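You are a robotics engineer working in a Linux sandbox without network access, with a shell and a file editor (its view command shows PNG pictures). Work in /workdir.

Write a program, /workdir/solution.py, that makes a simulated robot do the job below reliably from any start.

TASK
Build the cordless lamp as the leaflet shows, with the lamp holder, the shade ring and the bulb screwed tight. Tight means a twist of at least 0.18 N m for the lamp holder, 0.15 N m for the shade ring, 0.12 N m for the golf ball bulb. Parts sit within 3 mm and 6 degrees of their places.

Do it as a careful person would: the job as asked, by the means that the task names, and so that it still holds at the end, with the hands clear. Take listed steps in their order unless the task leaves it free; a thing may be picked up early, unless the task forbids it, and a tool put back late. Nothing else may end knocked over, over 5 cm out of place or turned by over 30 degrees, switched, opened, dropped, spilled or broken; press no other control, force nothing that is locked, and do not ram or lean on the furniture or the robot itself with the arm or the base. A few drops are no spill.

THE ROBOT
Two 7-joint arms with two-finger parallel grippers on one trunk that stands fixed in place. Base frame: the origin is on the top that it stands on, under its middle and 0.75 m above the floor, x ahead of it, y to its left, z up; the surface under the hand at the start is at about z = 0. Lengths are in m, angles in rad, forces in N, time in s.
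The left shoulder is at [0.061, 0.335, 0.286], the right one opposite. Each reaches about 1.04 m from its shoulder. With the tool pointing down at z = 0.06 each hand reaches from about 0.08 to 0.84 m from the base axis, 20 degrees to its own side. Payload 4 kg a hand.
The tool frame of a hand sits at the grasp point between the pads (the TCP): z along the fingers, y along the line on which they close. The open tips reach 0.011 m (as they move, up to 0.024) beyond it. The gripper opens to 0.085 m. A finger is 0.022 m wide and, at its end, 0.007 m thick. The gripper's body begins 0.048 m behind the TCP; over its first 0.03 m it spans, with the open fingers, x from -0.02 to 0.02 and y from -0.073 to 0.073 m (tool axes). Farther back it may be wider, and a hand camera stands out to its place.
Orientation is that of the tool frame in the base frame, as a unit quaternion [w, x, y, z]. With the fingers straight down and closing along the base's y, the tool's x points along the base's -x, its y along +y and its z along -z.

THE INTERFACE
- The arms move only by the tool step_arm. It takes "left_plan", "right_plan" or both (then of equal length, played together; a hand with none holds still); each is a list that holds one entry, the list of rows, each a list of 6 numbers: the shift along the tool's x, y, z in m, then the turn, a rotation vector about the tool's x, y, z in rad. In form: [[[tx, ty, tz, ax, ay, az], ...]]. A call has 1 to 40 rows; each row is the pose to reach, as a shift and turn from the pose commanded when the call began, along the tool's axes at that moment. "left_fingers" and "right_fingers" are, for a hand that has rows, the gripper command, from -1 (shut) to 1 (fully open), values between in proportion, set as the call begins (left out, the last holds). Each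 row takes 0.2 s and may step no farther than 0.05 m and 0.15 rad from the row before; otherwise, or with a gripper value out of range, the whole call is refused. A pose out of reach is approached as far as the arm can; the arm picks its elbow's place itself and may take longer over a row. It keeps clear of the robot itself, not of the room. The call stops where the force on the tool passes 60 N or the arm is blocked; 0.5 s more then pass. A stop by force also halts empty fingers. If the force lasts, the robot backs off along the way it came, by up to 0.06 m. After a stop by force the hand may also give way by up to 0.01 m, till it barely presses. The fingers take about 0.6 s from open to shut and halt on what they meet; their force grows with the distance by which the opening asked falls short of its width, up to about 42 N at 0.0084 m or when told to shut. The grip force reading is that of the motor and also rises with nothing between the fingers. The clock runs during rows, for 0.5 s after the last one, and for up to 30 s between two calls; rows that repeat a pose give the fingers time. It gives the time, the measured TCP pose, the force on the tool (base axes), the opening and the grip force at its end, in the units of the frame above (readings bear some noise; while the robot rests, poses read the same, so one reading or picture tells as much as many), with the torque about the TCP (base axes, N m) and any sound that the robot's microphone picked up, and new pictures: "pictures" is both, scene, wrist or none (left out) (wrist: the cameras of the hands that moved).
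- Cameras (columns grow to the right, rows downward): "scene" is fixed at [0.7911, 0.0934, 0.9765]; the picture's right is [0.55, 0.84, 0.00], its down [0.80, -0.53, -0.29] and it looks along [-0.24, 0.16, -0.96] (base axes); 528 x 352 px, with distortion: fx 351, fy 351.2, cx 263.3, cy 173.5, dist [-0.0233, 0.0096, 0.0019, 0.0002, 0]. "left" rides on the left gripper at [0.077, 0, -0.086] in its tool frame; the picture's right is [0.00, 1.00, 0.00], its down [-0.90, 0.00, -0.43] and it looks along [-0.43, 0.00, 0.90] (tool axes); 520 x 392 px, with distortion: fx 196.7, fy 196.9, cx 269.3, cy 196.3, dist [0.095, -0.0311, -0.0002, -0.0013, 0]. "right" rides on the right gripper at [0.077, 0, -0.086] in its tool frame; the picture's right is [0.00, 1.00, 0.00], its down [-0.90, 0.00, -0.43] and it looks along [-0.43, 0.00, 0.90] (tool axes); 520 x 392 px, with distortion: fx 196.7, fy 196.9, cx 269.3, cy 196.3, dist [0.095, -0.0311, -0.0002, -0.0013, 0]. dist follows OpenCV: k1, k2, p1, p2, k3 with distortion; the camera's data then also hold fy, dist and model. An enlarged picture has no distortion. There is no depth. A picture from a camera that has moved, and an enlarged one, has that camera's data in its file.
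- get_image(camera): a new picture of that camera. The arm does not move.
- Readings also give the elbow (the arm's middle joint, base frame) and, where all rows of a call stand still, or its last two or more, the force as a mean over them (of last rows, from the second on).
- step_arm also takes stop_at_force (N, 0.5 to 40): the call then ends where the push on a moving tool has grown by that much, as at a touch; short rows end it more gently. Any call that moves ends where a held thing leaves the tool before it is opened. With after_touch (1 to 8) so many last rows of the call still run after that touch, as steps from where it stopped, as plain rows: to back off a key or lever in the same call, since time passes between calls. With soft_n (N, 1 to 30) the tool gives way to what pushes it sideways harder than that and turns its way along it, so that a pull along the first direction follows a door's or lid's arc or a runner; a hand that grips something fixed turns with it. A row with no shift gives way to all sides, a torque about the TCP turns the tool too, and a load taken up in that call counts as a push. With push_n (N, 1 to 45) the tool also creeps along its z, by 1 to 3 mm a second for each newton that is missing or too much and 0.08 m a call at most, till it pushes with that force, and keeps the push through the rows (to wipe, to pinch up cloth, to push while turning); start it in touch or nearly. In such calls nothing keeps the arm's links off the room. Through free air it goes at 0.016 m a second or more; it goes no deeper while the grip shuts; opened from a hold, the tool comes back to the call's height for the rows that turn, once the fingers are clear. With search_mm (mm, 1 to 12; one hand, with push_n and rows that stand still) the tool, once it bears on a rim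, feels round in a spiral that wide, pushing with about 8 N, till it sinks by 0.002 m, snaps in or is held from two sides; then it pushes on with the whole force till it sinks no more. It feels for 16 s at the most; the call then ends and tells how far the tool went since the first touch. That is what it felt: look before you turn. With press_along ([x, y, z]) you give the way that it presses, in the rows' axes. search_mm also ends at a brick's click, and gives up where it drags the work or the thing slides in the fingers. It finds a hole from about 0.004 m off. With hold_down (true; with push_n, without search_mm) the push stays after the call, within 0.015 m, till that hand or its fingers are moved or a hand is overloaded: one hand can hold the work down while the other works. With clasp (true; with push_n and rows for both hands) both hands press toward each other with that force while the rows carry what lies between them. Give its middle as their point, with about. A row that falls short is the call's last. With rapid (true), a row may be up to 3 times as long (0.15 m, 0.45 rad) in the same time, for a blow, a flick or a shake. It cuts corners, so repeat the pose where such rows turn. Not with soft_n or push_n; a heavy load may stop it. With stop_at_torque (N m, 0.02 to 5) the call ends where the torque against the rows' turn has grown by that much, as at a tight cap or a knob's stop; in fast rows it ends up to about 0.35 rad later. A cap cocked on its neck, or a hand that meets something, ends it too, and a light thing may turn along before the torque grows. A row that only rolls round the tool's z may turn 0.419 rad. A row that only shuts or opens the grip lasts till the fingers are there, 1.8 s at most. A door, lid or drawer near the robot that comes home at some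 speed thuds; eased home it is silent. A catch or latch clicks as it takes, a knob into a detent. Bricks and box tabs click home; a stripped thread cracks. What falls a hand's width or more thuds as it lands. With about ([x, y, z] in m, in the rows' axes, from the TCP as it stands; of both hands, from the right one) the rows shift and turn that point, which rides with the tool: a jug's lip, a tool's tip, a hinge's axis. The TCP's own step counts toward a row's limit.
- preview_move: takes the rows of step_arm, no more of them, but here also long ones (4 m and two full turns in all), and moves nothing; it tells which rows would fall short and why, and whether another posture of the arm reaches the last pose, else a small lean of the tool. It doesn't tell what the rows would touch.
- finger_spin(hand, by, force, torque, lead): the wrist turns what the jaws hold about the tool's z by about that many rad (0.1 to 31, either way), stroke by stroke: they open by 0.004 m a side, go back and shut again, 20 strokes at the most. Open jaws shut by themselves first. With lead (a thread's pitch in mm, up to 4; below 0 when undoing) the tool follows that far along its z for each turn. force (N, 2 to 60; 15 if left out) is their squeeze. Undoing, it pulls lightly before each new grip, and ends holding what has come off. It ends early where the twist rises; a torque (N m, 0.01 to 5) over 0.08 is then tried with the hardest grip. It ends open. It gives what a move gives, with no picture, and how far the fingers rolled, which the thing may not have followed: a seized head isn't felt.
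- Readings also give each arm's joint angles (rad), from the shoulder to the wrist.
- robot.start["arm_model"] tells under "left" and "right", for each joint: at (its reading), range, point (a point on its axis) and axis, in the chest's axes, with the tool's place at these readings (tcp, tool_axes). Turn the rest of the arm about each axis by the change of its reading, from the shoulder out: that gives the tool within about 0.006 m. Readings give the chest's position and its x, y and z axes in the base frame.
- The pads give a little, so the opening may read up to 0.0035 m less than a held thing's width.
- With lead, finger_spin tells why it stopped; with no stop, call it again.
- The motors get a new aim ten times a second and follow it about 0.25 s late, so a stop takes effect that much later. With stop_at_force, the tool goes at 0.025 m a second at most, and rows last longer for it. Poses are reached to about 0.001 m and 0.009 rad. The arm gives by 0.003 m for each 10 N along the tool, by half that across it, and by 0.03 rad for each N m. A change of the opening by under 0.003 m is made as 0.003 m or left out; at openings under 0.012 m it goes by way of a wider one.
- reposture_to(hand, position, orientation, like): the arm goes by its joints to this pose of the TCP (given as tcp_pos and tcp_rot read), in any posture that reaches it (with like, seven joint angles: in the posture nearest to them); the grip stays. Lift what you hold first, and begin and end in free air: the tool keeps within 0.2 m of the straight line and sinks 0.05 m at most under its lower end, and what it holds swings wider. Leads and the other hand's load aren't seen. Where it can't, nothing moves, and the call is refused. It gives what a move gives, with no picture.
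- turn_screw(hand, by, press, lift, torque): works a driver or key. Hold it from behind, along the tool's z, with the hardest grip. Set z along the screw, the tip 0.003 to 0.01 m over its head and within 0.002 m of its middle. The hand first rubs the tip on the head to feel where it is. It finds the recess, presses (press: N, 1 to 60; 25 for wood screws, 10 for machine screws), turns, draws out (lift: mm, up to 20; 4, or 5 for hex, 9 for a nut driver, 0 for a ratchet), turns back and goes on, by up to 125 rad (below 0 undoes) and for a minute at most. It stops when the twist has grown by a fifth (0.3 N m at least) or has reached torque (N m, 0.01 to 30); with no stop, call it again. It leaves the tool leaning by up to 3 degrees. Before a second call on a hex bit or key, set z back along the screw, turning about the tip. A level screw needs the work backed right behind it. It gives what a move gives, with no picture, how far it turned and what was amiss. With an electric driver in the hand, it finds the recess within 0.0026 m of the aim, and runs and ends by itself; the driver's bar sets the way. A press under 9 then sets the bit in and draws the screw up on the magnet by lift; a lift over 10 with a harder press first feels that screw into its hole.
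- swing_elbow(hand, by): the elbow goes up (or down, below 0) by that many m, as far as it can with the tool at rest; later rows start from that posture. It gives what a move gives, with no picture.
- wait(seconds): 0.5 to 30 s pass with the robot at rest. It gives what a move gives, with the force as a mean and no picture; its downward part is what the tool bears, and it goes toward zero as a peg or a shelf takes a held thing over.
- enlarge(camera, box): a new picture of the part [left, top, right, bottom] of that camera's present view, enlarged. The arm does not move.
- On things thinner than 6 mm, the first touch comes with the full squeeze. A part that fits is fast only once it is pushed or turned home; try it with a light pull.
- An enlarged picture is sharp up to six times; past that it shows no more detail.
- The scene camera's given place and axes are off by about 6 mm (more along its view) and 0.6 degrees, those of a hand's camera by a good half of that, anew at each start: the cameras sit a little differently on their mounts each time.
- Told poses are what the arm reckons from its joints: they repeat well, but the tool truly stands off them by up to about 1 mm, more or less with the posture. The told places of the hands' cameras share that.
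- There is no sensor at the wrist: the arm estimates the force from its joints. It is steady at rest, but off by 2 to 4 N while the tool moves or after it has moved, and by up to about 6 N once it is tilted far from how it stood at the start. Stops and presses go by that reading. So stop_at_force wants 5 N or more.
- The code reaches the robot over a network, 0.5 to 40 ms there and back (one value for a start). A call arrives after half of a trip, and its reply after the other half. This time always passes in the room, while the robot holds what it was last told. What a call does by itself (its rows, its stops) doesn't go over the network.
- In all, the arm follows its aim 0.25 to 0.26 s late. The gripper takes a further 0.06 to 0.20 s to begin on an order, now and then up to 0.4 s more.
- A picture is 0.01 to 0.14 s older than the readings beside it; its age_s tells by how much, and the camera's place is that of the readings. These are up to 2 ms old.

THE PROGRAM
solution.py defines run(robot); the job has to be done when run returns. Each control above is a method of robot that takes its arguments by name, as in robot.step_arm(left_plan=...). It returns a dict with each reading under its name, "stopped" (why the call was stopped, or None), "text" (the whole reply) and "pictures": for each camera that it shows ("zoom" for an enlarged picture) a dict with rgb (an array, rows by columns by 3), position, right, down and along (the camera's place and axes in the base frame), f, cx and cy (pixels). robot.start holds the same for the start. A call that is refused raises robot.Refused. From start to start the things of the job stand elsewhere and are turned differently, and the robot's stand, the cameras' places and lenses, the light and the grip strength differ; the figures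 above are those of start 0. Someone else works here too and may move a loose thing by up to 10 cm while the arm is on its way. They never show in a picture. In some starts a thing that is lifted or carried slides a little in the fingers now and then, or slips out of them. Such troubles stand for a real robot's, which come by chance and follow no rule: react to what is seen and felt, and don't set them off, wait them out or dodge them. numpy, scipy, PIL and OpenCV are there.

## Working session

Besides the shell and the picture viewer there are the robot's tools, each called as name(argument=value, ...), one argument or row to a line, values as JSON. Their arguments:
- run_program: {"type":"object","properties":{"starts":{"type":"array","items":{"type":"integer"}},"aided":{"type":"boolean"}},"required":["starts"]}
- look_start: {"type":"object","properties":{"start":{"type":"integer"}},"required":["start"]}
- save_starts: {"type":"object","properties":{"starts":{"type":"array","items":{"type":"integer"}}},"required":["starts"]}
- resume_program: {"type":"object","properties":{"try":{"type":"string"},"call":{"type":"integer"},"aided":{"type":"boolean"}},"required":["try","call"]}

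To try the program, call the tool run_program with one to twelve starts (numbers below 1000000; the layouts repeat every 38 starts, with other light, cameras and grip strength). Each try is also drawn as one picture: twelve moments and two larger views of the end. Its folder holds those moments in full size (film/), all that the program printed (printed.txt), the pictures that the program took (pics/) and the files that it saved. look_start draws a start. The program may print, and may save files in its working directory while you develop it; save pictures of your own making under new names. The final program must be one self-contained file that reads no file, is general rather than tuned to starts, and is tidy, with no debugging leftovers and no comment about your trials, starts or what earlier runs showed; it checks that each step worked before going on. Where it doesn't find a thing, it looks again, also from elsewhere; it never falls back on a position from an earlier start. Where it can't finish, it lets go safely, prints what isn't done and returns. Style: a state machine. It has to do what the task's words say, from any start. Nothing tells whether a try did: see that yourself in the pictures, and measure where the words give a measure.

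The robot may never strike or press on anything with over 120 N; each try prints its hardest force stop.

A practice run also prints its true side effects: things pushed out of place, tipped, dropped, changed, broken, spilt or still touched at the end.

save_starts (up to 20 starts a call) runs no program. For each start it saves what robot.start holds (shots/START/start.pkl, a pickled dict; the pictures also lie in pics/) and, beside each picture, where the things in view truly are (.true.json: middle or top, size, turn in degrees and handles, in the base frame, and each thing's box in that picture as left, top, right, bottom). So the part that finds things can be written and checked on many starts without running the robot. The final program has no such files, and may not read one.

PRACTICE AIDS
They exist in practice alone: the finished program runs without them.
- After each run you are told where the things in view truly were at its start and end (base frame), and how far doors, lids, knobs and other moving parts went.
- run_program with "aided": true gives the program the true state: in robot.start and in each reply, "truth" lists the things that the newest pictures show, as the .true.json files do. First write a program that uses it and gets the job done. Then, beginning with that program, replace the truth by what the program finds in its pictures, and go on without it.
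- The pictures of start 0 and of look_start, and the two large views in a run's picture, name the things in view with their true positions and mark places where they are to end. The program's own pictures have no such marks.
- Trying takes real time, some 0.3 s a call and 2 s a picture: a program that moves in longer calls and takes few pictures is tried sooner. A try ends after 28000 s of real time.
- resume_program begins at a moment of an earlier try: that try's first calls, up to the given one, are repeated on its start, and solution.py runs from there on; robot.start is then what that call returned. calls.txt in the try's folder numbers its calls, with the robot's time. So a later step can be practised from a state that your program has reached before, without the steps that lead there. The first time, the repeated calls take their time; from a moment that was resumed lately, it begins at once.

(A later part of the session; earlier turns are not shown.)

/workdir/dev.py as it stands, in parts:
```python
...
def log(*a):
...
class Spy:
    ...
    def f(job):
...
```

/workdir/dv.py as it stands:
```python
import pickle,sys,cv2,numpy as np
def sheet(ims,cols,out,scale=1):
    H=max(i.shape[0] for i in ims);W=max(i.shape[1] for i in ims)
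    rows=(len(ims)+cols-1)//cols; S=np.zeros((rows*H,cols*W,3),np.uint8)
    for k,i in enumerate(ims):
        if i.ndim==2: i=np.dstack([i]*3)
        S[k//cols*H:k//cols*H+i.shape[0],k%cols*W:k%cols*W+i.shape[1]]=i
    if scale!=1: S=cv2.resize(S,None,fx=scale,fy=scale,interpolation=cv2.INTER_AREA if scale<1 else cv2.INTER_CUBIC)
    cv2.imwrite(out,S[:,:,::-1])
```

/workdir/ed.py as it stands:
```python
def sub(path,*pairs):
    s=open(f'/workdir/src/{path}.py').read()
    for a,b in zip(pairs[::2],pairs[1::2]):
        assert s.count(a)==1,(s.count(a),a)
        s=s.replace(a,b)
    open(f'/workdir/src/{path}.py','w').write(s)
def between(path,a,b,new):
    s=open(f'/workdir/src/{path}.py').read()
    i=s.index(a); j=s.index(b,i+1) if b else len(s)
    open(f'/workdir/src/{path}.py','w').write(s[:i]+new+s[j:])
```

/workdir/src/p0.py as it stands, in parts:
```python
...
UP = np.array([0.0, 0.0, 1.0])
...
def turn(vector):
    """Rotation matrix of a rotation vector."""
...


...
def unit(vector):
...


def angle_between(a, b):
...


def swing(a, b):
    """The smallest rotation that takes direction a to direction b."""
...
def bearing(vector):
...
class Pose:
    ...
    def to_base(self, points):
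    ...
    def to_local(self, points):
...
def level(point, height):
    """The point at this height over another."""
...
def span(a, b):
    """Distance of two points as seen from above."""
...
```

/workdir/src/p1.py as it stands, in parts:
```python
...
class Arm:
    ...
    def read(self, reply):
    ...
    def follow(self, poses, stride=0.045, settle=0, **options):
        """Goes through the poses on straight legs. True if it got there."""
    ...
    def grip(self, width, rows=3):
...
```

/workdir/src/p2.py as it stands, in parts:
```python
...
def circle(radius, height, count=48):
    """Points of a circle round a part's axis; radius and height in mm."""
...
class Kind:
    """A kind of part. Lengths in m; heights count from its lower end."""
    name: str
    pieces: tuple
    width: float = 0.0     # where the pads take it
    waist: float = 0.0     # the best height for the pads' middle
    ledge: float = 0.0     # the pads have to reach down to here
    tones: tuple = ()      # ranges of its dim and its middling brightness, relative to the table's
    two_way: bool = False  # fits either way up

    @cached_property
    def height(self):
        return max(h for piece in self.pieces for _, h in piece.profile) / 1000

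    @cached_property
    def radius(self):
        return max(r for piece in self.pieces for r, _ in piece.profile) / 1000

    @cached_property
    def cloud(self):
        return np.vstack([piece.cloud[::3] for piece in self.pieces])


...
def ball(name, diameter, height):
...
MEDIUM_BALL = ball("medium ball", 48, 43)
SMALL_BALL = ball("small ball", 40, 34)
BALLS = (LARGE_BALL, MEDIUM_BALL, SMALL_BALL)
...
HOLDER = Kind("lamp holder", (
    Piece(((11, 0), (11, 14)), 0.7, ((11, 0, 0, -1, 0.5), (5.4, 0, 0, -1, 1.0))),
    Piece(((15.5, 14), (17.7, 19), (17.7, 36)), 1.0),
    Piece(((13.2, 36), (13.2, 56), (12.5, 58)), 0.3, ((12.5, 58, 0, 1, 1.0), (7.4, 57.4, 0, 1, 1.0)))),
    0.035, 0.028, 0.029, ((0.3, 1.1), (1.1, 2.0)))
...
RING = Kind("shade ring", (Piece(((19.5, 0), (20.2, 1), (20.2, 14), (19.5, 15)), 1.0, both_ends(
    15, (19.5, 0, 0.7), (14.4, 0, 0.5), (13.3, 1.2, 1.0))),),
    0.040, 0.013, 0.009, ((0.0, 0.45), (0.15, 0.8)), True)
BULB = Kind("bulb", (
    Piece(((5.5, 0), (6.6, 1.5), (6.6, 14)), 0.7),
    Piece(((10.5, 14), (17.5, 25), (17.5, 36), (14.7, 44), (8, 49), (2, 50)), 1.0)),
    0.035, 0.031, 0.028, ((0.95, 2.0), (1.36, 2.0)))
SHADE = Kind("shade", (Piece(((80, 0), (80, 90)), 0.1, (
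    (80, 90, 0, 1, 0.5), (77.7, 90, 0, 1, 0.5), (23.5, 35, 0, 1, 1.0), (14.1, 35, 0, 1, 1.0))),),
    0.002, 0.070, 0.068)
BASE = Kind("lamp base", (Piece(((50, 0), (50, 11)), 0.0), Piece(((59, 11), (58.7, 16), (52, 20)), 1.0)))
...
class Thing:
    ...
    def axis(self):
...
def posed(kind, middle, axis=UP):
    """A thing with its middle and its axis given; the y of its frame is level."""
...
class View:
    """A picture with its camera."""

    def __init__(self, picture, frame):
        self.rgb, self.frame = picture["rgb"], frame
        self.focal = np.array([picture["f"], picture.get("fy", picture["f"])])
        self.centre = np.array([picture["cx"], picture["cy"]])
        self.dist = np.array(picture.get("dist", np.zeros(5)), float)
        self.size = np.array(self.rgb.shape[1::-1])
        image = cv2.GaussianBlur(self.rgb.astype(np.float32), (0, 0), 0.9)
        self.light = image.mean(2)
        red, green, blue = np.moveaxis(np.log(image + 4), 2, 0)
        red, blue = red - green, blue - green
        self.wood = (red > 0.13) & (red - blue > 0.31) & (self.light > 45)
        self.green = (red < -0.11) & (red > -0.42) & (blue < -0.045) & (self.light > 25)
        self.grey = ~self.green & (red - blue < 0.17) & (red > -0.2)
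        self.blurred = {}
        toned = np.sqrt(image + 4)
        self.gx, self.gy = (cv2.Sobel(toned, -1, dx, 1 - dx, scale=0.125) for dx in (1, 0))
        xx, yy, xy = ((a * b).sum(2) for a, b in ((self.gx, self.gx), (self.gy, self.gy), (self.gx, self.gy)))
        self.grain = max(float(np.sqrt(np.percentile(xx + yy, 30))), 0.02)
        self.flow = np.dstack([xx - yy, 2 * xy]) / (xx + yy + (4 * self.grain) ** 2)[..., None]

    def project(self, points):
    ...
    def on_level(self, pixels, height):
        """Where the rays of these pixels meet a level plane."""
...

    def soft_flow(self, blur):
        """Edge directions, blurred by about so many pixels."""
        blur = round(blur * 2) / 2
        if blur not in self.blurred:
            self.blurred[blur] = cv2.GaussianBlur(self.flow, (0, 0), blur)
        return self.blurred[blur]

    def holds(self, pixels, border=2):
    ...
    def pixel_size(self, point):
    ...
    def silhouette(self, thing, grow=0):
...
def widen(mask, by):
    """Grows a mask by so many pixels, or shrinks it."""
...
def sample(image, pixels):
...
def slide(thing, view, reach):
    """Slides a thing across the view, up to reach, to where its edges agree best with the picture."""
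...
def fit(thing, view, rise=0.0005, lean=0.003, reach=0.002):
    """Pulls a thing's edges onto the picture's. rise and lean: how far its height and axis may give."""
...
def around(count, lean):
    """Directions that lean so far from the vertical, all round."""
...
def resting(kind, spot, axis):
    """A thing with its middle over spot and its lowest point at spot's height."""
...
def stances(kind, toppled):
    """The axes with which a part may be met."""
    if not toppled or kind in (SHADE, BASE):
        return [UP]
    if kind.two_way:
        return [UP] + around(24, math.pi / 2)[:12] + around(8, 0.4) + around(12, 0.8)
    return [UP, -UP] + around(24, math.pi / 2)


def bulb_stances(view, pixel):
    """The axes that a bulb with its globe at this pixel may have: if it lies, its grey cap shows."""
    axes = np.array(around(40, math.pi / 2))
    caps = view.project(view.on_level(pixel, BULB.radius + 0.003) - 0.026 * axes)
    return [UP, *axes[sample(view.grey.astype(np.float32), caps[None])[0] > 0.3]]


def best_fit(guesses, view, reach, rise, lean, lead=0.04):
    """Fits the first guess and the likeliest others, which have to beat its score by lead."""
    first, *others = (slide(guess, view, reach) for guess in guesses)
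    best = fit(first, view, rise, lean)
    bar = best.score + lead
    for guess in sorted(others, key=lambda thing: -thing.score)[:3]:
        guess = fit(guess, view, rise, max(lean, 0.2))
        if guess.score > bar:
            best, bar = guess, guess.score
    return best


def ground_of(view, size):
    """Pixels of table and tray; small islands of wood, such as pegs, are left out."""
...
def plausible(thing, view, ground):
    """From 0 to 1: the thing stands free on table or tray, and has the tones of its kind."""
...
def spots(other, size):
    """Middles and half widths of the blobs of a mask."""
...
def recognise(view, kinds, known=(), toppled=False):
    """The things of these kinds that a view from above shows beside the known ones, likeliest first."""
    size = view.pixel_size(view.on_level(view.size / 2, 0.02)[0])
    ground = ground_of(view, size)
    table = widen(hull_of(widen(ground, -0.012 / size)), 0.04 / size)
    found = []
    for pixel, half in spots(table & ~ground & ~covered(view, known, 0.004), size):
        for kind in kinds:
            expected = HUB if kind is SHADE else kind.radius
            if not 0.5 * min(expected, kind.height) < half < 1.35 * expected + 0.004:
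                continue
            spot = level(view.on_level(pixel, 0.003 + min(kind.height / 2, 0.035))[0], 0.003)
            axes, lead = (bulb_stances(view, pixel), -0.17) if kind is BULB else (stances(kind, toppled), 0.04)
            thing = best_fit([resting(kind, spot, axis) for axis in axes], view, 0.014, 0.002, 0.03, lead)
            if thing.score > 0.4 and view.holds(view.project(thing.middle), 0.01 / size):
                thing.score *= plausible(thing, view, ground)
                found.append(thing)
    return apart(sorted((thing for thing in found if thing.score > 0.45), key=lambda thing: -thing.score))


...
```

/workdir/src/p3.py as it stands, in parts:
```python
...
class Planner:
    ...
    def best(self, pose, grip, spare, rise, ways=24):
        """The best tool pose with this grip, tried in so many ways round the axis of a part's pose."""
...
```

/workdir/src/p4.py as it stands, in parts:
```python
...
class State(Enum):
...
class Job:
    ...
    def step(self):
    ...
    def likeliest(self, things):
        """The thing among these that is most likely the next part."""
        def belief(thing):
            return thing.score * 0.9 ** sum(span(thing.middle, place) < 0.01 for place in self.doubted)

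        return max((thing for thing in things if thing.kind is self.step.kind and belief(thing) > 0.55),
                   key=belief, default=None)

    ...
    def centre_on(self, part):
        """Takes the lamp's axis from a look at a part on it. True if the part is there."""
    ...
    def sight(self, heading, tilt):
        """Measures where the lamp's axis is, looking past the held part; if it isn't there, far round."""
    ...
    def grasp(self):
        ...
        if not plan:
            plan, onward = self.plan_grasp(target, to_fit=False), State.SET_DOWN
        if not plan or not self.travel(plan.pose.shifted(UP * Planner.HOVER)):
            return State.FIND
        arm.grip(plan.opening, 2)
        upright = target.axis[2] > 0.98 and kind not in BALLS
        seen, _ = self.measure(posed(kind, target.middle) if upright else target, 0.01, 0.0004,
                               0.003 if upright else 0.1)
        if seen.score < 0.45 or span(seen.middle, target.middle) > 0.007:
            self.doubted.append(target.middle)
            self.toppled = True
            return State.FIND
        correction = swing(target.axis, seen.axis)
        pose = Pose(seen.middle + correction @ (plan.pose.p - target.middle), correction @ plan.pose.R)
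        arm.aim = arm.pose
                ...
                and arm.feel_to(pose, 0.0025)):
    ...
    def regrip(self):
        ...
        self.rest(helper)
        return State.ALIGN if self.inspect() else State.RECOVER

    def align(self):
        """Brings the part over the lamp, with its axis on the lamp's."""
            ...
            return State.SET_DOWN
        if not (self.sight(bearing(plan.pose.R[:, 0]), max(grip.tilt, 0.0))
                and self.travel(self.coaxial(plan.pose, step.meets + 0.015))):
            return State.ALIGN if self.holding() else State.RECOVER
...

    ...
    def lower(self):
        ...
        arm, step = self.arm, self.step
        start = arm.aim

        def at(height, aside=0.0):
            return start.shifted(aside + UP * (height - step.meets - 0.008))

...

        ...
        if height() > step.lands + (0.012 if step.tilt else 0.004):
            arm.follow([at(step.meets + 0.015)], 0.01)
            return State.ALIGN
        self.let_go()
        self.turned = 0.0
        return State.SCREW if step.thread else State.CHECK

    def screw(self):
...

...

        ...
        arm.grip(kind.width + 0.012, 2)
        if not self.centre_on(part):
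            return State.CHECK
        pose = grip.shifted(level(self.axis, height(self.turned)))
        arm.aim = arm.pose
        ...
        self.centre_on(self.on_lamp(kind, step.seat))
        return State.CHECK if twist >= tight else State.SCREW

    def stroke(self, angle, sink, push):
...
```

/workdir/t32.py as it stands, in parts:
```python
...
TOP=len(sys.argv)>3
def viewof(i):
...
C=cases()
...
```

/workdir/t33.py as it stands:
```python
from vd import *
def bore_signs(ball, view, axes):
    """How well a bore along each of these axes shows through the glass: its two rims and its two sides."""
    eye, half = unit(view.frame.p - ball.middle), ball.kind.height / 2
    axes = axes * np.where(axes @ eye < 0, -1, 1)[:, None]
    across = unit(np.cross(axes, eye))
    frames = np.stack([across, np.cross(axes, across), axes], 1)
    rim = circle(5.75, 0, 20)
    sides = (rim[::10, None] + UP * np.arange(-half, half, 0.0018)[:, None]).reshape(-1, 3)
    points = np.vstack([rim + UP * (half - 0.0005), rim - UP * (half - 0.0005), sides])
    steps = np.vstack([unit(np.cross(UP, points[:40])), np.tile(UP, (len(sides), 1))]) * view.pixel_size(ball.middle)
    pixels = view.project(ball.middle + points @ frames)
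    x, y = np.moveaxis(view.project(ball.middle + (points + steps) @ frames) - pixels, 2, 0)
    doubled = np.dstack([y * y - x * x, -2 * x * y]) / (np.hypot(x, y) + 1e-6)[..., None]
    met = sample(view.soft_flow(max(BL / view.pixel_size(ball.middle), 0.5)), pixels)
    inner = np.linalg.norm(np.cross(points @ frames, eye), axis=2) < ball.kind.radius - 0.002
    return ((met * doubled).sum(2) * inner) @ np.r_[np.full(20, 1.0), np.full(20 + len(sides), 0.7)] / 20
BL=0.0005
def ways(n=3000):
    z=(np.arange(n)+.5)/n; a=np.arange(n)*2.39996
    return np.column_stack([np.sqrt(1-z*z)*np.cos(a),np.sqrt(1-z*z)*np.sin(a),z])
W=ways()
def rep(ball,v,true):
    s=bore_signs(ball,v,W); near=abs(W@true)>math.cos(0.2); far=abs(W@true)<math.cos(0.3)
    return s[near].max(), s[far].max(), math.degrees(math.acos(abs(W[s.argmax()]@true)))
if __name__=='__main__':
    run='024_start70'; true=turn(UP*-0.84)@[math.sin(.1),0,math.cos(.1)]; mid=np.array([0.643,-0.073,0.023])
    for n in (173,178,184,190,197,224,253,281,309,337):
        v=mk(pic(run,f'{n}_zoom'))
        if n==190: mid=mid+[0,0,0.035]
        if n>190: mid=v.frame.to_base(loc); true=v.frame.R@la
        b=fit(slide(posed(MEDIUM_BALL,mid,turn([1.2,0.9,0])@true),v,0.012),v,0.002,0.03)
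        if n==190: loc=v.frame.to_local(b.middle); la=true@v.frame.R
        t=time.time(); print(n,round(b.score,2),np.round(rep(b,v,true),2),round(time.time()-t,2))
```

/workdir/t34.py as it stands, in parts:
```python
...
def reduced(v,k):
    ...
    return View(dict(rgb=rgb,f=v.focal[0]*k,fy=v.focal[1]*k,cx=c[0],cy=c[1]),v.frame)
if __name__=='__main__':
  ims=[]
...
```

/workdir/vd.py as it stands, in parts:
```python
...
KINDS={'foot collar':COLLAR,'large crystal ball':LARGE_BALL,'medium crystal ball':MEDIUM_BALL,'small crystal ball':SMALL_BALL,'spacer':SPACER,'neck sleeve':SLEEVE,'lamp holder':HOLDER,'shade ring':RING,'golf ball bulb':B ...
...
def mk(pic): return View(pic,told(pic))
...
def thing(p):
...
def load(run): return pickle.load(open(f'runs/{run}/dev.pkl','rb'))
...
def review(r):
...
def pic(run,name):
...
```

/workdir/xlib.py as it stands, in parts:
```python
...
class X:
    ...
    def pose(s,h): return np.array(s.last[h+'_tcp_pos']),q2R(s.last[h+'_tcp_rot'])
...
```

```bash
cd /workdir && cat /tmp/bash_jobs.1000/27033b869b7e/stdout; cat > t35.py <<'E'
from t34 import *
from multiprocessing import Pool
cv2.setNumThreads(1)
def one(f):
    run=f.split('/')[1]; D=load(run); out=[]
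    for r in D['rec']:
        st=[s['state'] for s in D['snap'] if s['call']<r['call']][-1]
        if r['tag']=='scan' and r['call']>75: continue
        for p in r['found']:
            b=thing(p)
            if b.kind not in BALLS: continue
            tr=[x for x in r['truth'] or [] if KINDS.get(x['name']) is b.kind and span(x['centre'],b.middle)<0.01]
            if not tr: continue
            v=review(r); v=reduced(v,v.pixel_size(b.middle)/0.0004)
            out.append((st if r['tag']=='fit' else 'scan',run,r['call'],*rep(b,v,b.axis*.99999),tr[0].get('tilt',0)))
    return out
if __name__=='__main__':
    with Pool(2) as p: R=sum(p.map(one,sorted(glob.glob('runs/02[1235]*/dev.pkl'))),[])
    for st in sorted({x[0] for x in R}):
        X=[x for x in R if x[0]==st]; a=np.array([x[3:] for x in X])
        print(st,len(X),'near',np.percentile(a[:,0],[0,2,10,50]),'far-near',np.percentile(a[:,1]-a[:,0],[50,90,98,100]),'tilt',a[:,3].max())
        print('   ',[(x[1][:3]+x[1][9:],x[2],*np.round(x[3:],2).tolist()) for x in sorted(X,key=lambda x:x[3]-x[4])[:4]])
E
export OMP_NUM_THREADS=1 OPENBLAS_NUM_THREADS=1; time python3 t35.py
```

```text
330 scans 678 s Counter({'ok': 855, 'miss': 20, 'tilt': 1, 'false': 1})
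[(('bulb', 'false'), 1), (('bulb', 'miss'), 3), (('bulb', 'tilt'), 1), (('shade ring', 'miss'), 16), (('small ball', 'miss'), 1)]
330 scans 544 s Counter({'ok': 818, 'miss': 57, 'false': 1, 'tilt': 1})
[(('bulb', 'miss'), 16), (('bulb', 'tilt'), 1), (('foot collar', 'miss'), 3), (('lamp holder', 'miss'), 1), (('medium ball', 'miss'), 2), (('neck sleeve', 'miss'), 2), (('shade', 'miss'), 10), (('shade ring', 'miss'), 18), (('small ball', 'miss'), 2), (('spacer', 'false'), 1), (('spacer', 'miss'), 3)]
align 127 near [0.51 0.55 0.74 0.85] far-near [-0.31 -0.05  0.02  0.06] tilt 5.0
    [('02216', 91, 0.86, 0.92, 17.5, 1.0), ('0227', 91, 0.77, 0.81, 19.3, 2.0), ('02328', 105, 0.89, 0.92, 15.87, 4.0), ('0211', 160, 0.74, 0.76, 37.23, 2.0)]
check 111 near [0.52 0.57 0.63 0.74] far-near [-0.17 -0.07  0.    0.04] tilt 0.0
    [('0219', 205, 0.73, 0.78, 68.24, 0.0), ('02323', 216, 0.81, 0.83, 68.81, 0.0), ('02570', 207, 1.06, 1.06, 68.28, 0.0), ('0223', 207, 1.1, 1.1, 1.07, 0.0)]
grasp 223 near [0.32 0.48 0.79 1.27] far-near [-0.6  -0.13  0.01  0.12] tilt 13.0
    [('02112', 88, 0.39, 0.51, 86.79, 1.0), ('02327', 90, 0.32, 0.38, 85.08, 0.0), ('0217', 96, 0.52, 0.57, 16.33, 1.0), ('02331', 92, 0.73, 0.77, 21.89, 0.0)]
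scan 326 near [0.65 0.8  0.93 1.1 ] far-near [-0.16 -0.02  0.04  0.21] tilt 6.0
    [('02322', 36, 0.65, 0.86, 52.45, 0.0), ('02221', 28, 0.78, 0.94, 61.89, 0.0), ('02217', 33, 0.91, 1.05, 75.75, 0.0), ('02112', 25, 0.93, 1.07, 65.61, 0.0)]
real	0m28.874s
user	0m51.157s
sys	0m3.987s
```

```bash
cd /workdir && python3 - <<'E'
from ed import *
sub('p2','''    """A picture with its camera."""

''','''    """A picture with its camera."""
    TINTS = np.array([[-0.2, -0.14], [0.26, -0.285]])  # of tray and table: red and blue over green, as logarithms

''','''        red, green, blue = np.moveaxis(np.log(image + 4), 2, 0)
        red, blue = red - green, blue - green
''','''        tint = np.log((image[..., ::2] + 4) / (image[..., 1:2] + 4))
        casts = (tint[self.light > 60][::7, None] - self.TINTS).reshape(-1, 2)
        casts = casts[abs(casts).max(1) < 0.13]
        red, blue = np.moveaxis(tint - (np.median(casts, 0) if len(casts) > 500 else 0.0), 2, 0)
''','''    def soft_flow(self, blur):''','''    def reduced(self, factor):
        """The same view with fewer pixels, and so with less grain."""
        rgb = cv2.resize(self.rgb, None, fx=factor, fy=factor, interpolation=cv2.INTER_AREA)
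        (f, fy), (cx, cy) = self.focal * factor, (self.centre + 0.5) * factor - 0.5
        return View(dict(rgb=rgb, f=f, fy=fy, cx=cx, cy=cy, dist=self.dist), self.frame)

    def soft_flow(self, blur):''',
'''    if not toppled or kind in (SHADE, BASE):''','''    if not toppled or kind in (SHADE, BASE, *BALLS):''',
'''    """The axes with which a part may be met."""''','''    """The axes to try for a part. A ball's is left to its bore."""''',
'''def best_fit(guesses''','''def bore_signs(ball, view, axes):
    """How clearly a bore along each of these axes shows through the glass, by its two rims and its sides."""
    eye, half = unit(view.frame.p - ball.middle), ball.kind.height / 2 - 0.0005
    view = view.reduced(min(view.pixel_size(ball.middle) / 0.0004, 1.0))
    size = view.pixel_size(ball.middle)
    axes = axes * np.where(axes @ eye < 0, -1, 1)[:, None]
    across = unit(np.cross(axes, eye))
    frames = np.stack([across, np.cross(axes, across), axes], 1)
    rim = circle(5.75, 0, 20)
    rims = np.vstack([rim + UP * half, rim - UP * half])
    sides = (rim[::10, None] + UP * np.arange(-half, half, 0.0018)[:, None]).reshape(-1, 3)
    points = np.vstack([rims, sides]) @ frames
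    steps = np.vstack([unit(np.cross(UP, rims)), np.tile(UP, (len(sides), 1))]) @ frames * size
    pixels = view.project(ball.middle + points)
    x, y = np.moveaxis(view.project(ball.middle + points + steps) - pixels, 2, 0)
    doubled = np.dstack([y * y - x * x, -2 * x * y]) / (np.hypot(x, y)[..., None] + 1e-6)
    met = (sample(view.soft_flow(max(0.0005 / size, 0.5)), pixels) * doubled).sum(2)
    inside = np.linalg.norm(np.cross(points, eye), axis=2) < ball.kind.radius - 0.003
    return (met * inside) @ np.where(np.arange(met.shape[1]) < len(rim), 1.0, 0.7) / len(rim)


def bored(ball, view, rise):
    """The ball as it is, or fitted anew if its bore shows much more clearly along another axis."""
    axes = np.vstack([circle(math.sin(lean), math.cos(lean), math.ceil(130 * math.sin(lean)))
                      for lean in np.linspace(0.02, 1.55, 33)]) * 1000
    signs = bore_signs(ball, view, axes)
    if signs.max() < max(1.6 * signs[abs(axes @ ball.axis) > 0.98].max(), 0.3):
        return ball
    return fit(posed(ball.kind, ball.middle, axes[signs.argmax()]), view, rise, 0.1)


def best_fit(guesses''','''            best, bar = guess, guess.score
    return best
''','''            best, bar = guess, guess.score
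    return bored(best, view, rise) if best.kind in BALLS and best.score > 0.3 else best
''')
sub('p4','''        correction = swing(target.axis, seen.axis)
''','''        if angle_between(target.axis, seen.axis) > 0.3:
            target.pose = seen.pose
            return State.GRASP
        correction = swing(target.axis, seen.axis)
''','''        start = arm.aim

''','''        start = arm.aim
        again = State.ALIGN if self.visits[self.done, State.LOWER] % 3 else State.SET_DOWN

''','''        else:
            return State.ALIGN
''','''        else:
            arm.follow([at(step.meets + 0.015)], 0.01)
            return again
''','''            arm.follow([at(step.meets + 0.015)], 0.01)
            return State.ALIGN
''','''            arm.follow([at(step.meets + 0.015)], 0.01)
            return again
''')
E
cat > t36.py <<'E'
from vd import *
run='024_start70'; true=turn(UP*-0.84)@[math.sin(.1),0,math.cos(.1)]; mid=np.array([0.643,-0.073,0.023])
for n in (173,178,184,190,197,224,253,281,309,337,365,393):
    v=mk(pic(run,f'{n}_zoom'))
    if n==190: mid=mid+[0,0,0.035]
    if n>190: mid=v.frame.to_base(loc); true=unit(v.frame.R@la)
    if n==190: b=fit(slide(posed(MEDIUM_BALL,mid,true),v,0.012),v,0.002,0.03); loc=v.frame.to_local(b.middle); la=true@v.frame.R; mid=b.middle
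    out=[]
    for ax in (true, turn(v.frame.R[:,0]*0.15)@unit(v.frame.p-mid) if n>180 else v.frame.R[:,0]):
      for k in (1,0.2) if n>180 else (1,):
        b=best_fit([posed(MEDIUM_BALL,mid,ax)],v.reduced(k),0.008,0.0012,0.03); out.append('%.2f %3.0f°'%(b.score,math.degrees(math.acos(min(1,abs(b.axis@true))))))
    print(n,out)
E
python3 t36.py
python3 - <<'E'
import sys; sys.argv=['x','x']
from t32 import *
R=[x for x in pickle.load(open('v/t32_old0.pkl','rb')) if x[4]!='ok']
ims=[]
for x in R:
    r=C[x[0]][1]; v=viewof(x[0]); c=[t['centre'] for t in r['truth'] if t['name'] in KINDS and KINDS[t['name']].name==x[3]]
    if not c: continue
    u=v.project(np.array(c[0])); im=cv2.getRectSubPix(v.rgb,(120,120),tuple(u.tolist())); m=cv2.getRectSubPix((np.dstack([v.wood,v.green,v.grey])*200).astype(np.uint8),(120,120),tuple(u.tolist()))
    now=[y[4:] for y in one(x[0]) if y[3]==x[3]]
    im=cv2.resize(np.hstack([im,m]),None,fx=1.3,fy=1.3); cv2.putText(im,f'{x[1][9:]}/{x[2]} {x[4]} {x[5]} now {now[0][0]} {now[0][1]}',(2,12),0,0.45,(255,255,0),1); ims.append(im)
sheet(ims,5,'v/a.png')
E
```

```text
173 ['0.81   0°', '0.81   0°']
178 ['0.78   0°', '0.78   1°']
184 ['0.59   0°', '0.71   0°', '0.59   0°', '0.73  53°']
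190 ['0.80   1°', '0.73   0°', '0.82   1°', '0.66  27°']
197 ['0.81   0°', '0.66   0°', '0.50  28°', '0.61  55°']
224 ['0.82   0°', '0.67   0°', '0.50  39°', '0.62  52°']
253 ['0.78   0°', '0.56   0°', '0.47  26°', '0.52  64°']
281 ['0.83   0°', '0.66  80°', '0.50  25°', '0.66  80°']
309 ['0.75   0°', '0.56   0°', '0.45  25°', '0.51  71°']
337 ['0.82   0°', '0.70   0°', '0.51  26°', '0.65  58°']
365 ['0.74   0°', '0.52  67°', '0.77   2°', '0.51  67°']
393 ['0.81   0°', '0.65  84°', '0.48  27°', '0.65  84°']
```

View /workdir/v/a.png

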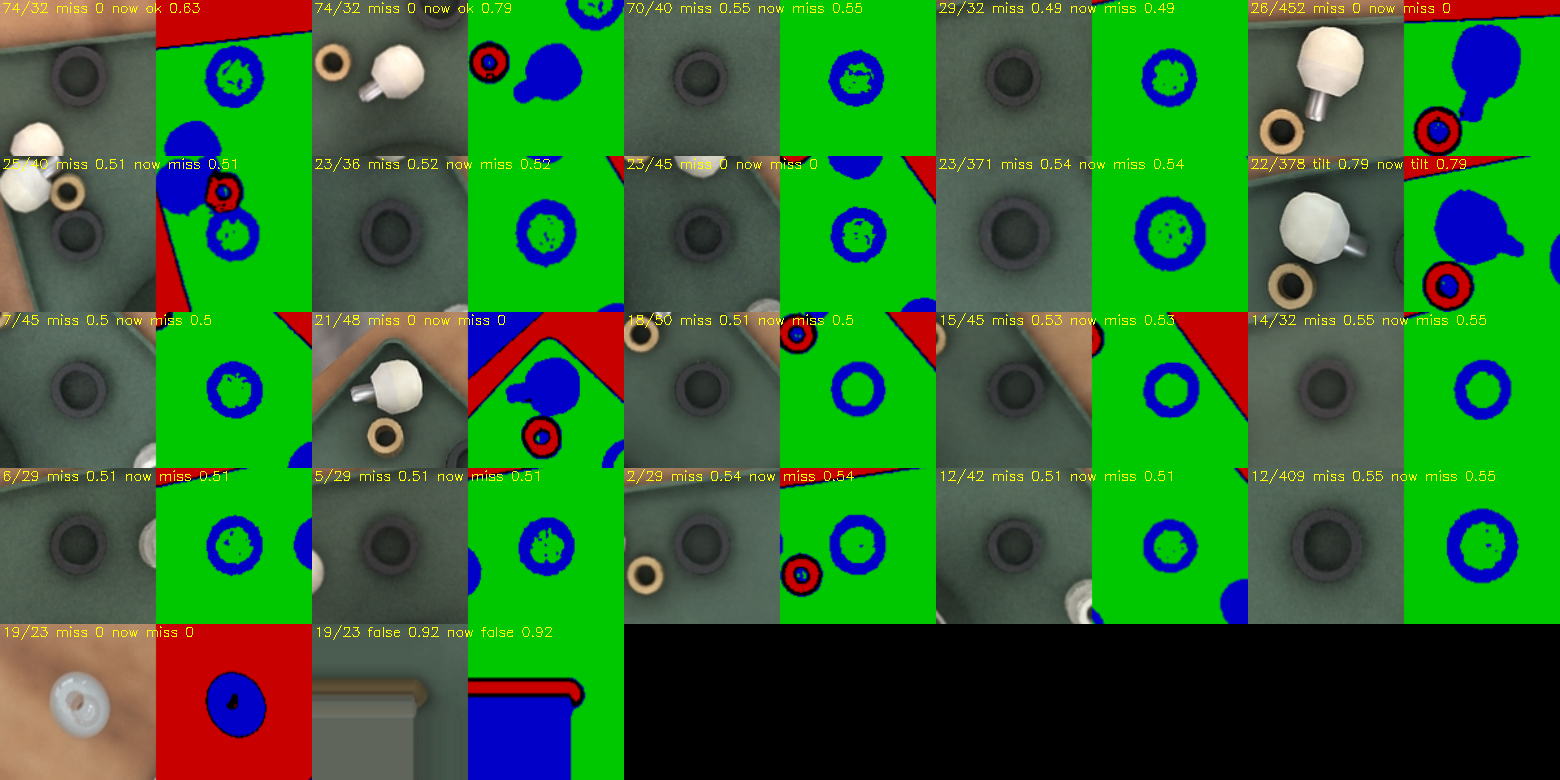

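```bash
cd /workdir && python3 - <<'E'
from ed import *
sub('p2','''    return fit(posed(ball.kind, ball.middle, axes[signs.argmax()]), view, rise, 0.1)
''','''    fits = [fit(posed(ball.kind, ball.middle, axis), view, rise, 0.2) for axis in axes[signs.argsort()[:-100:-9]]]
    return max(fits, key=lambda ball: ball.score + 0.5 * bore_signs(ball, view, ball.axis[None])[0])
''')
E
python3 t36.py; python3 st.py 02 2>&1 | tail -45
cat > t37.py <<'E'
import sys; sys.argv=['x','x']
from t32 import *
R=[x for x in pickle.load(open('v/t32_old0.pkl','rb')) if x[4]!='ok' and x[3] in('bulb','small ball')]
for x in R[1:5]:
    r=C[x[0]][1]; view=viewof(x[0]); tr=[t for t in r['truth'] if t['name'] in KINDS and KINDS[t['name']].name==x[3]][0]; c=np.array(tr['centre'])
    print(x,tr.get('tilt'))
    size = view.pixel_size(view.on_level(view.size / 2, 0.02)[0]); ground = ground_of(view, size)
    for pixel,half in spots(~ground,size):
        if np.hypot(*(view.project(c)-pixel))*size>0.02: continue
        for kind in (BULB,SMALL_BALL,HOLDER):
            spot = level(view.on_level(pixel, 0.003 + min(kind.height / 2, 0.035))[0], 0.003)
            axes=bulb_stances(view,pixel) if kind is BULB else [UP]
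            F=[fit(slide(resting(kind,spot,a),view,0.014),view,0.002,0.03 if a[2]>.9 else 0.2) for a in axes]
            ins=widen(view.silhouette(F[0]),-0.002/size); table=np.median((view.light / np.where(view.green, 0.67, 1.0))[ground])
            print('  ',kind.name,round(half,4),np.percentile(view.light[ins],[10,50])/table,[(round(t.score,2),round(float(plausible(t,view,ground)),2),int(math.degrees(angle_between(t.axis,UP))),int(math.degrees(bearing(t.axis))),int(span(t.middle,c)*1000)) for t in F])
E
python3 t37.py
```

```text
173 ['0.81   0°', '0.81   0°']
178 ['0.78   0°', '0.78   1°']
184 ['0.59   0°', '0.71   0°', '0.61   0°', '0.72   1°']
190 ['0.80   1°', '0.73   0°', '0.82   1°', '0.73   2°']
197 ['0.81   0°', '0.66   0°', '0.81   1°', '0.61  90°']
224 ['0.82   0°', '0.67   0°', '0.83   2°', '0.64  82°']
253 ['0.78   0°', '0.56   0°', '0.79   1°', '0.52  64°']
281 ['0.83   0°', '0.66  80°', '0.82   1°', '0.66  80°']
309 ['0.75   0°', '0.56   0°', '0.76   2°', '0.52  71°']
337 ['0.82   0°', '0.70   0°', '0.82   1°', '0.66  87°']
365 ['0.74   0°', '0.52  67°', '0.75   3°', '0.52  66°']
393 ['0.81   0°', '0.65  86°', '0.80   1°', '0.66  85°']
align bulb        40 score 0.09/0.73 2:459 moved 4.0 1:491 err 0.8/4.6
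align foot collar 42 score 0.80/0.86 23:67 moved 1.1 18:88 err 0.7/1.7
align holder's to 106 score 0.67/0.84 28:371 moved 2.2 19:641 err 0.7/2.1
align lamp base   2 score 0.91/0.92 24:93 moved 0.5 24:93 err 0.5/0.6
align lamp holder 42 score 0.36/0.57 17:273 moved 4.9 17:273 err 1.2/6.0
align large ball  43 score 0.48/0.73 28:92 moved 1.2 23:94 err 0.7/2.1
align medium ball 50 score 0.52/0.72 7:146 moved 0.9 20:143 err 0.7/2.2
align neck sleeve 40 score 0.79/0.83 23:235 moved 0.6 18:256 err 0.6/1.6
align rod tip     346 score 0.35/0.74 24:94 moved 2.8 70:143 err 0.8/2.9
align shade       42 score 0.35/0.64 17:381 moved 8.5 17:381 err 0.9/6.5
align shade ring  36 score 0.58/0.73 29:385 moved 1.5 7:378 err 1.0/3.0
align small ball  48 score 0.57/0.75 7:226 moved 1.5 25:199 err 0.6/1.5
align spacer      88 score 0.45/0.83 12:123 moved 3.0 12:121 err 0.7/5.3
calibr lamp base   188 score 0.59/0.88 20:12 moved 12.2 21:12 err 3.4/7.9
calibr rod tip     290 score 0.35/0.78 29:11 moved 30.9 11:12 err 3.5/31.1
check bulb        34 score 0.23/0.72 7:536 moved 9.1 7:534 err 0.8/187.6
check foot collar 41 score 0.48/0.54 27:76 moved 2.5 26:78 err 0.9/2.3
check lamp holder 38 score 0.77/0.81 12:326 moved 1.9 2:312 err 1.0/2.8
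check large ball  41 score 0.42/0.59 70:99 moved 2.5 7:109 err 0.9/2.5
check medium ball 41 score 0.54/0.64 21:157 moved 2.0 7:176 err 0.8/1.8
check neck sleeve 40 score 0.53/0.62 28:254 moved 1.8 70:234 err 0.8/1.6
check shade       37 score 0.54/0.66 6:351 moved 1.8 0:348 err 0.8/1.8
check shade ring  36 score 0.61/0.72 7:424 moved 7.2 21:625 err 0.7/2.0
check small ball  41 score 0.52/0.63 21:214 moved 1.7 3:207 err 0.7/1.6
check spacer      82 score 0.50/0.57 7:182 moved 2.5 31:132 err 0.8/2.1
find_l lamp base   42 score 0.71/0.90 21:8 moved 7.3 21:9 err 3.6/10.4
grasp bulb        112 score 0.29/0.67 0:417 moved 8.5 0:451 err 1.1/11.3
grasp foot collar 84 score 0.77/0.85 23:57 moved 1.8 7:61 err 0.7/1.9
grasp lamp holder 80 score 0.56/0.79 24:257 moved 2.3 7:276 err 0.9/2.6
grasp large ball  84 score 0.06/0.87 7:83 moved 7.6 7:83 err 0.8/27.0
grasp medium ball 82 score 0.53/0.92 21:136 moved 2.2 31:139 err 0.7/2.4
grasp neck sleeve 82 score 0.71/0.84 23:229 moved 1.5 17:236 err 0.7/1.7
grasp shade       79 score 0.09/0.75 10:340 moved 8.6 10:340 err 0.7/48.3
grasp shade ring  78 score 0.62/0.79 21:378 moved 2.9 7:368 err 0.9/3.1
grasp small ball  82 score 0.61/0.91 21:193 moved 1.6 24:199 err 0.7/1.8
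grasp spacer      168 score 0.59/0.83 12:117 moved 2.5 16:114 err 0.7/3.0
regrip bulb        42 score 0.44/0.68 27:472 moved 4.5 11:470 err 1.3/2.4
screw bulb        62 score 0.30/0.78 7:530 moved 8.9 7:530 err 0.9/194.7
screw lamp holder 74 score 0.36/0.75 21:337 moved 7.5 3:343 err 0.5/1.5
screw shade ring  68 score 0.56/0.69 12:379 moved 6.2 2:428 err 0.7/1.8
(78, '023_start26', 452, 'bulb', 'miss', 0) 90
   bulb 0.0183 [1.42 1.61] [(0.86, 1.0, 0, 167, 8), (0.65, 1.0, 89, 19, 2), (0.69, 1.0, 83, 30, 2), (0.67, 1.0, 84, 35, 2), (0.59, 0.2, 90, -163, 15), (0.49, 0.11, 86, -100, 14)]
   small ball 0.0183 [0.54 1.57] [(0.47, 0.04, 0, 79, 12)]
   lamp holder 0.0183 [1.4 1.6] [(0.45, 0.11, 0, 52, 8)]
   bulb 0.0059 [0.22 0.49] [(0.31, 0.0, 0, -9, 26), (0.18, 0.0, 84, 0, 33), (0.32, 0.0, 90, 169, 26), (0.34, 0.0, 95, 179, 25), (0.34, 0.0, 100, -170, 25), (0.32, 0.0, 91, -164, 34), (0.31, 0.0, 91, -156, 22), (0.26, 0.0, 93, -146, 22), (0.25, 0.0, 89, -134, 24), (0.27, 0.0, 92, -126, 25), (0.21, 0.0, 89, -116, 24), (0.21, 0.0, 87, -111, 25), (0.22, 0.0, 83, -14, 33), (0.18, 0.0, 85, -10, 33)]
   small ball 0.0059 [0.24 0.52] [(0.23, 0.0, 0, 3, 31)]
   lamp holder 0.0059 [0.22 0.54] [(0.39, 0.0, 1, -122, 32)]
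(118, '023_start22', 378, 'bulb', 'tilt', 0.79) 64
   bulb 0.019 [1.44 1.63] [(0.91, 1.0, 0, 78, 4), (0.75, 1.0, 87, 85, 0), (0.78, 1.0, 86, 88, 0), (0.79, 1.0, 87, 96, 1)]
   small ball 0.019 [1.34 1.6 ] [(0.5, 0.08, 0, -112, 7)]
   lamp holder 0.019 [1.42 1.63] [(0.56, 0.08, 2, 61, 5)]
(175, '022_start21', 48, 'bulb', 'miss', 0) 95
   bulb 0.0217 [1.42 1.77] [(0.79, 1.0, 0, 171, 5), (0.56, 0.93, 83, 1, 6), (0.55, 0.7, 91, 8, 6), (0.56, 0.07, 78, 15, 7), (0.67, 0.02, 79, 25, 8), (0.58, 0.05, 94, 34, 8), (0.62, 0.05, 82, 35, 8), (0.46, 0.11, 86, 52, 9), (0.5, 0.12, 93, 58, 10), (0.5, 0.03, 90, 73, 12), (0.58, 0.38, 91, 123, 11), (0.47, 0.6, 94, 160, 11), (0.73, 0.07, 77, -164, 10), (0.6, 1.0, 93, -85, 3), (0.68, 1.0, 85, -69, 2), (0.67, 1.0, 90, -57, 1), (0.63, 0.03, 87, -47, 1)]
   small ball 0.0217 [0.44 1.74] [(0.47, 0.0, 0, -80, 9)]
   lamp holder 0.0217 [0.44 1.74] [(0.42, 0.92, 1, -78, 7)]
(320, '020_start19', 23, 'small ball', 'miss', 0) 0
   bulb 0.02 [1.19 1.33] [(0.94, 0.98, 0, 56, 7)]
   small ball 0.02 [1.15 1.31] [(0.92, 1.0, 0, -70, 2)]
   lamp holder 0.02 [1.18 1.32] [(0.62, 0.81, 1, -128, 6)]
```

```bash
cd /workdir && cat > t38.py <<'E'
import sys; sys.argv=['x','x']
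from t32 import *
def capsigns(view,pixel):
    ways=np.array(around(72,math.pi/2)); globe=view.on_level(pixel,BULB.radius+0.003)[0]
    def grey(places):
        pts=np.stack([level(globe,0.016)-(a*ways+b*np.cross(UP,ways))/1000 for a,b in places])
        return sample(view.grey.astype(np.float32),view.project(pts)).mean(0)
    return grey(product((23,25,27),(-3,0,3)))-grey([(24,11),(24,-11),(29,10),(29,-10),(37,4),(37,-4)])
def one2(i):
    run,r=C[i]; out=[]; view=None
    for tr in r['truth']:
        k=KINDS.get(tr['name']); c=np.array(tr['centre'])
        if k not in (BULB,SMALL_BALL,RING) or c[2]>0.06: continue
        view=view or viewof(i)
        if not view.holds(view.project(c),35): continue
        size = view.pixel_size(view.on_level(view.size / 2, 0.02)[0]); ground = ground_of(view, size)
        S=[(p,h) for p,h in spots(~ground,size) if np.hypot(*(view.project(c)-p))*size<0.015 and h>0.01]
        if not S: out.append((k.name,'nospot',run,r['call'])); continue
        pixel,half=S[0]; row=[]
        for kind in (BULB,SMALL_BALL,RING):
            spot = level(view.on_level(pixel, 0.003 + min(kind.height / 2, 0.035))[0], 0.003)
            t=fit(slide(resting(kind,spot,UP),view,0.014),view,0.002,0.03); row+=[t.score,plausible(t,view,ground)]
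        ins=widen(view.silhouette(t),-0.005/size); table=np.median((view.light / np.where(view.green, 0.67, 1.0))[ground])
        out.append((k.name,'lying' if tr.get('tilt',0)>30 else 'up',run,r['call'],*row,np.median(view.light[ins])/table,capsigns(view,pixel).max(),tr.get('tilt',0)))
    return out
if __name__=='__main__':
    with Pool(2) as p: R=sum(p.map(one2,range(len(C)),4),[])
    for key in sorted({x[:2] for x in R}):
        X=[x for x in R if x[:2]==key]
        if key[1]=='nospot': print(X); continue
        print(key,len(X)); print(np.percentile([x[4:] for x in X],[0,5,50,95,100],axis=0))
        if key[0]=='bulb': print([(x[2][9:],x[3],round(float(x[-2]),2),x[-1]) for x in sorted(X,key=lambda x:x[-2]*(1 if key[1]=='lying' else -1))[:6]])
E
export OMP_NUM_THREADS=1 OPENBLAS_NUM_THREADS=1; time python3 t38.py
```

```text
('bulb', 'lying') 118
[[ 0.65  0.86  0.3   0.    0.33  0.    1.48  0.87 64.  ]
 [ 0.74  0.9   0.35  0.01  0.39  0.    1.52  0.98 86.  ]
 [ 0.81  1.    0.43  0.13  0.48  0.    1.62  1.   90.  ]
 [ 0.92  1.    0.54  0.43  0.58  0.    1.8   1.   95.15]
 [ 0.94  1.    0.66  0.71  0.69  0.    1.94  1.   96.  ]]
[('23', 45, 0.87, 90), ('17', 475, 0.92, 90), ('25', 237, 0.93, 90), ('10', 46, 0.96, 90), ('10', 443, 0.97, 90), ('14', 452, 0.98, 90)]
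('bulb', 'up') 17
[[0.95 1.   0.44 0.   0.42 0.   1.57 0.   0.  ]
 [0.96 1.   0.5  0.   0.45 0.   1.58 0.   0.  ]
 [0.99 1.   0.63 0.02 0.6  0.   1.74 0.   0.  ]
 [0.99 1.   0.73 0.21 0.67 0.   1.86 0.34 0.  ]
 [0.99 1.   0.74 0.3  0.68 0.   1.89 0.38 0.  ]]
[('20', 32, 0.38, 0), ('20', 235, 0.33, 0), ('19', 237, 0.33, 0), ('5', 240, 0.32, 0), ('4', 409, 0.23, 0), ('4', 53, 0.06, 0)]
('shade ring', 'up') 111
[[0.37 0.   0.33 0.   0.42 1.   0.31 0.   0.  ]
 [0.48 0.   0.37 0.   0.51 1.   0.32 0.   0.  ]
 [0.58 0.   0.49 0.   0.67 1.   0.36 0.   0.  ]
 [0.68 0.   0.63 0.   0.78 1.   0.4  0.41 0.  ]
 [0.7  0.   0.67 0.   0.84 1.   0.43 0.72 0.  ]]
('small ball', 'up') 79
[[0.73 0.17 0.73 1.   0.45 0.   1.12 0.   0.  ]
 [0.75 0.23 0.85 1.   0.53 0.   1.14 0.   0.  ]
 [0.87 0.38 0.93 1.   0.64 0.   1.19 0.1  0.  ]
 [0.93 0.74 0.96 1.   0.75 0.   1.27 0.47 0.  ]
 [0.94 0.98 0.97 1.   0.79 0.   1.34 0.8  1.  ]]
real	0m23.462s
user	0m42.779s
sys	0m2.288s
```

```bash
cd /workdir && python3 - <<'E'
from ed import *
between('p2','def bulb_stances','def bore_signs','''def bulb_stances(view, pixel):
    """The axes to try for a bulb with its globe at this pixel: if it lies, its grey cap sticks out."""
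    ways = np.array(around(72, math.pi / 2))
    globe = level(view.on_level(pixel, BULB.radius + 0.003)[0], 0.016)

    def grey(places):
        points = np.stack([globe - (out * ways + aside * np.cross(UP, ways)) / 1000 for out, aside in places])
        return sample(view.grey.astype(np.float32), view.project(points)).mean(0)

    signs = grey(product((23, 25, 27), (-3, 0, 3))) - grey([*product((24, 29), (-11, 11)), (37, -4), (37, 4)])
    if signs.max() < 0.6:
        return [UP]
    return [unit(way + UP * rise) for rise in (0.0, 0.5) for way in ways[signs > signs.max() - 0.2]]


''')
sub('p2','''            axes, lead = (bulb_stances(view, pixel), -0.17) if kind is BULB else (stances(kind, toppled), 0.04)
            thing = best_fit([resting(kind, spot, axis) for axis in axes], view, 0.014, 0.002, 0.03, lead)
''','''            axes = bulb_stances(view, pixel) if kind is BULB else stances(kind, toppled)
            thing = best_fit([resting(kind, spot, axis) for axis in axes], view, 0.014, 0.002, 0.03)
''','((0.95, 2.0), (1.36, 2.0))','((0.95, 2.0), (1.47, 2.2))',
'''thing.score > 0.45), key''','''thing.score > 0.4), key''')
s=open('t32.py').read().replace('0.55','0.4'); s+='''    print([(x[1][9:],x[2],x[3],x[4],float(x[5])) for x in R if x[4]!='ok'][:40])
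    print({k:np.percentile([x[5] for x in R if x[4]=='ok' and x[3]==k],[0,5]).round(2).tolist() for k in {x[3] for x in R}})
'''; open('t32.py','w').write(s)
E
grep -n "def bore_signs" -B4 src/p2.py | head; export OMP_NUM_THREADS=1 OPENBLAS_NUM_THREADS=1; python3 t32.py new5 0.05
```

```text
357-        return [UP]
358-    return [unit(way + UP * rise) for rise in (0.0, 0.5) for way in ways[signs > signs.max() - 0.2]]
359-
360-
361:def bore_signs(ball, view, axes):
Still running in the background as job /tmp/bash_jobs.1000/0cc4cdf4ffed (pid 4940).
```

```bash
cd /workdir && python3 - <<'E'
from ed import *
sub('p4','belief(thing) > 0.55)','belief(thing) > 0.4)',
'''        if not self.centre_on(part):
            return State.CHECK
''','''        seen = self.centre_on(part)
''','''        return State.CHECK if twist >= tight else State.SCREW
''','''        if twist >= tight:
            return State.CHECK
        return State.SCREW if seen or self.turned else State.FIND
''','''        if not (self.sight(bearing(plan.pose.R[:, 0]), max(grip.tilt, 0.0))
''','''        aside = 0.3 * math.sin(2.4 * (self.visits[self.done, State.ALIGN] - 1))
        if not (self.sight(bearing(plan.pose.R[:, 0]) + aside, max(grip.tilt, 0.0))
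''','''        if seen.score < 0.45 or span(seen.middle, target.middle) > 0.007:''','''        if seen.score < 0.45 - 0.02 * len(self.doubted) or span(seen.middle, target.middle) > 0.007:''')
E
sleep 100; cat /tmp/bash_jobs.1000/0cc4cdf4ffed/stdout
```

```text
357-        return [UP]
358-    return [unit(way + UP * rise) for rise in (0.0, 0.5) for way in ways[signs > signs.max() - 0.2]]
359-
360-
361:def bore_signs(ball, view, axes):
330 scans 671 s Counter({'ok': 876, 'false': 9})
[(('bulb', 'false'), 1), (('neck sleeve', 'false'), 2), (('small ball', 'false'), 1), (('spacer', 'false'), 5)]
[('28', 30, 'neck sleeve', 'false', 0.45), ('27', 28, 'neck sleeve', 'false', 0.48), ('26', 33, 'spacer', 'false', 0.43), ('22', 32, 'spacer', 'false', 0.56), ('20', 28, 'spacer', 'false', 0.45), ('5', 25, 'small ball', 'false', 0.61), ('1', 25, 'spacer', 'false', 0.4), ('19', 23, 'spacer', 'false', 0.42), ('19', 39, 'bulb', 'false', 0.55)]
{'spacer': [0.73, 0.79], 'large ball': [0.7, 0.84], 'bulb': [0.66, 0.7], 'small ball': [0.74, 0.86], 'lamp holder': [0.88, 0.89], 'foot collar': [0.62, 0.64], 'shade ring': [0.42, 0.51], 'neck sleeve': [0.69, 0.72], 'shade': [0.82, 0.88], 'medium ball': [0.75, 0.85]}
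```

```bash
cd /workdir && python3 - <<'E'
from ed import *
sub('p2','''    two_way: bool = False  # fits either way up
''','''    two_way: bool = False  # fits either way up
    contrast: float = 1.0  # how well its edges show from afar
''','((0.0, 0.45), (0.15, 0.8)), True)','((0.0, 0.45), (0.15, 0.8)), True, 0.8)',
'''            if thing.score > 0.4 and view.holds(''','''            thing.score /= kind.contrast
            if thing.score > 0.4 and view.holds(''')
s=open('t32.py').read().replace('range(len(C)),4)','range(0,len(C),3 if TOP else 1),4)'); open('t32.py','w').write(s)
E
export OMP_NUM_THREADS=1 OPENBLAS_NUM_THREADS=1; python3 t32.py top 0.02 top
```

```text
Still running in the background as job /tmp/bash_jobs.1000/9d47ccda590b (pid 5092).
```

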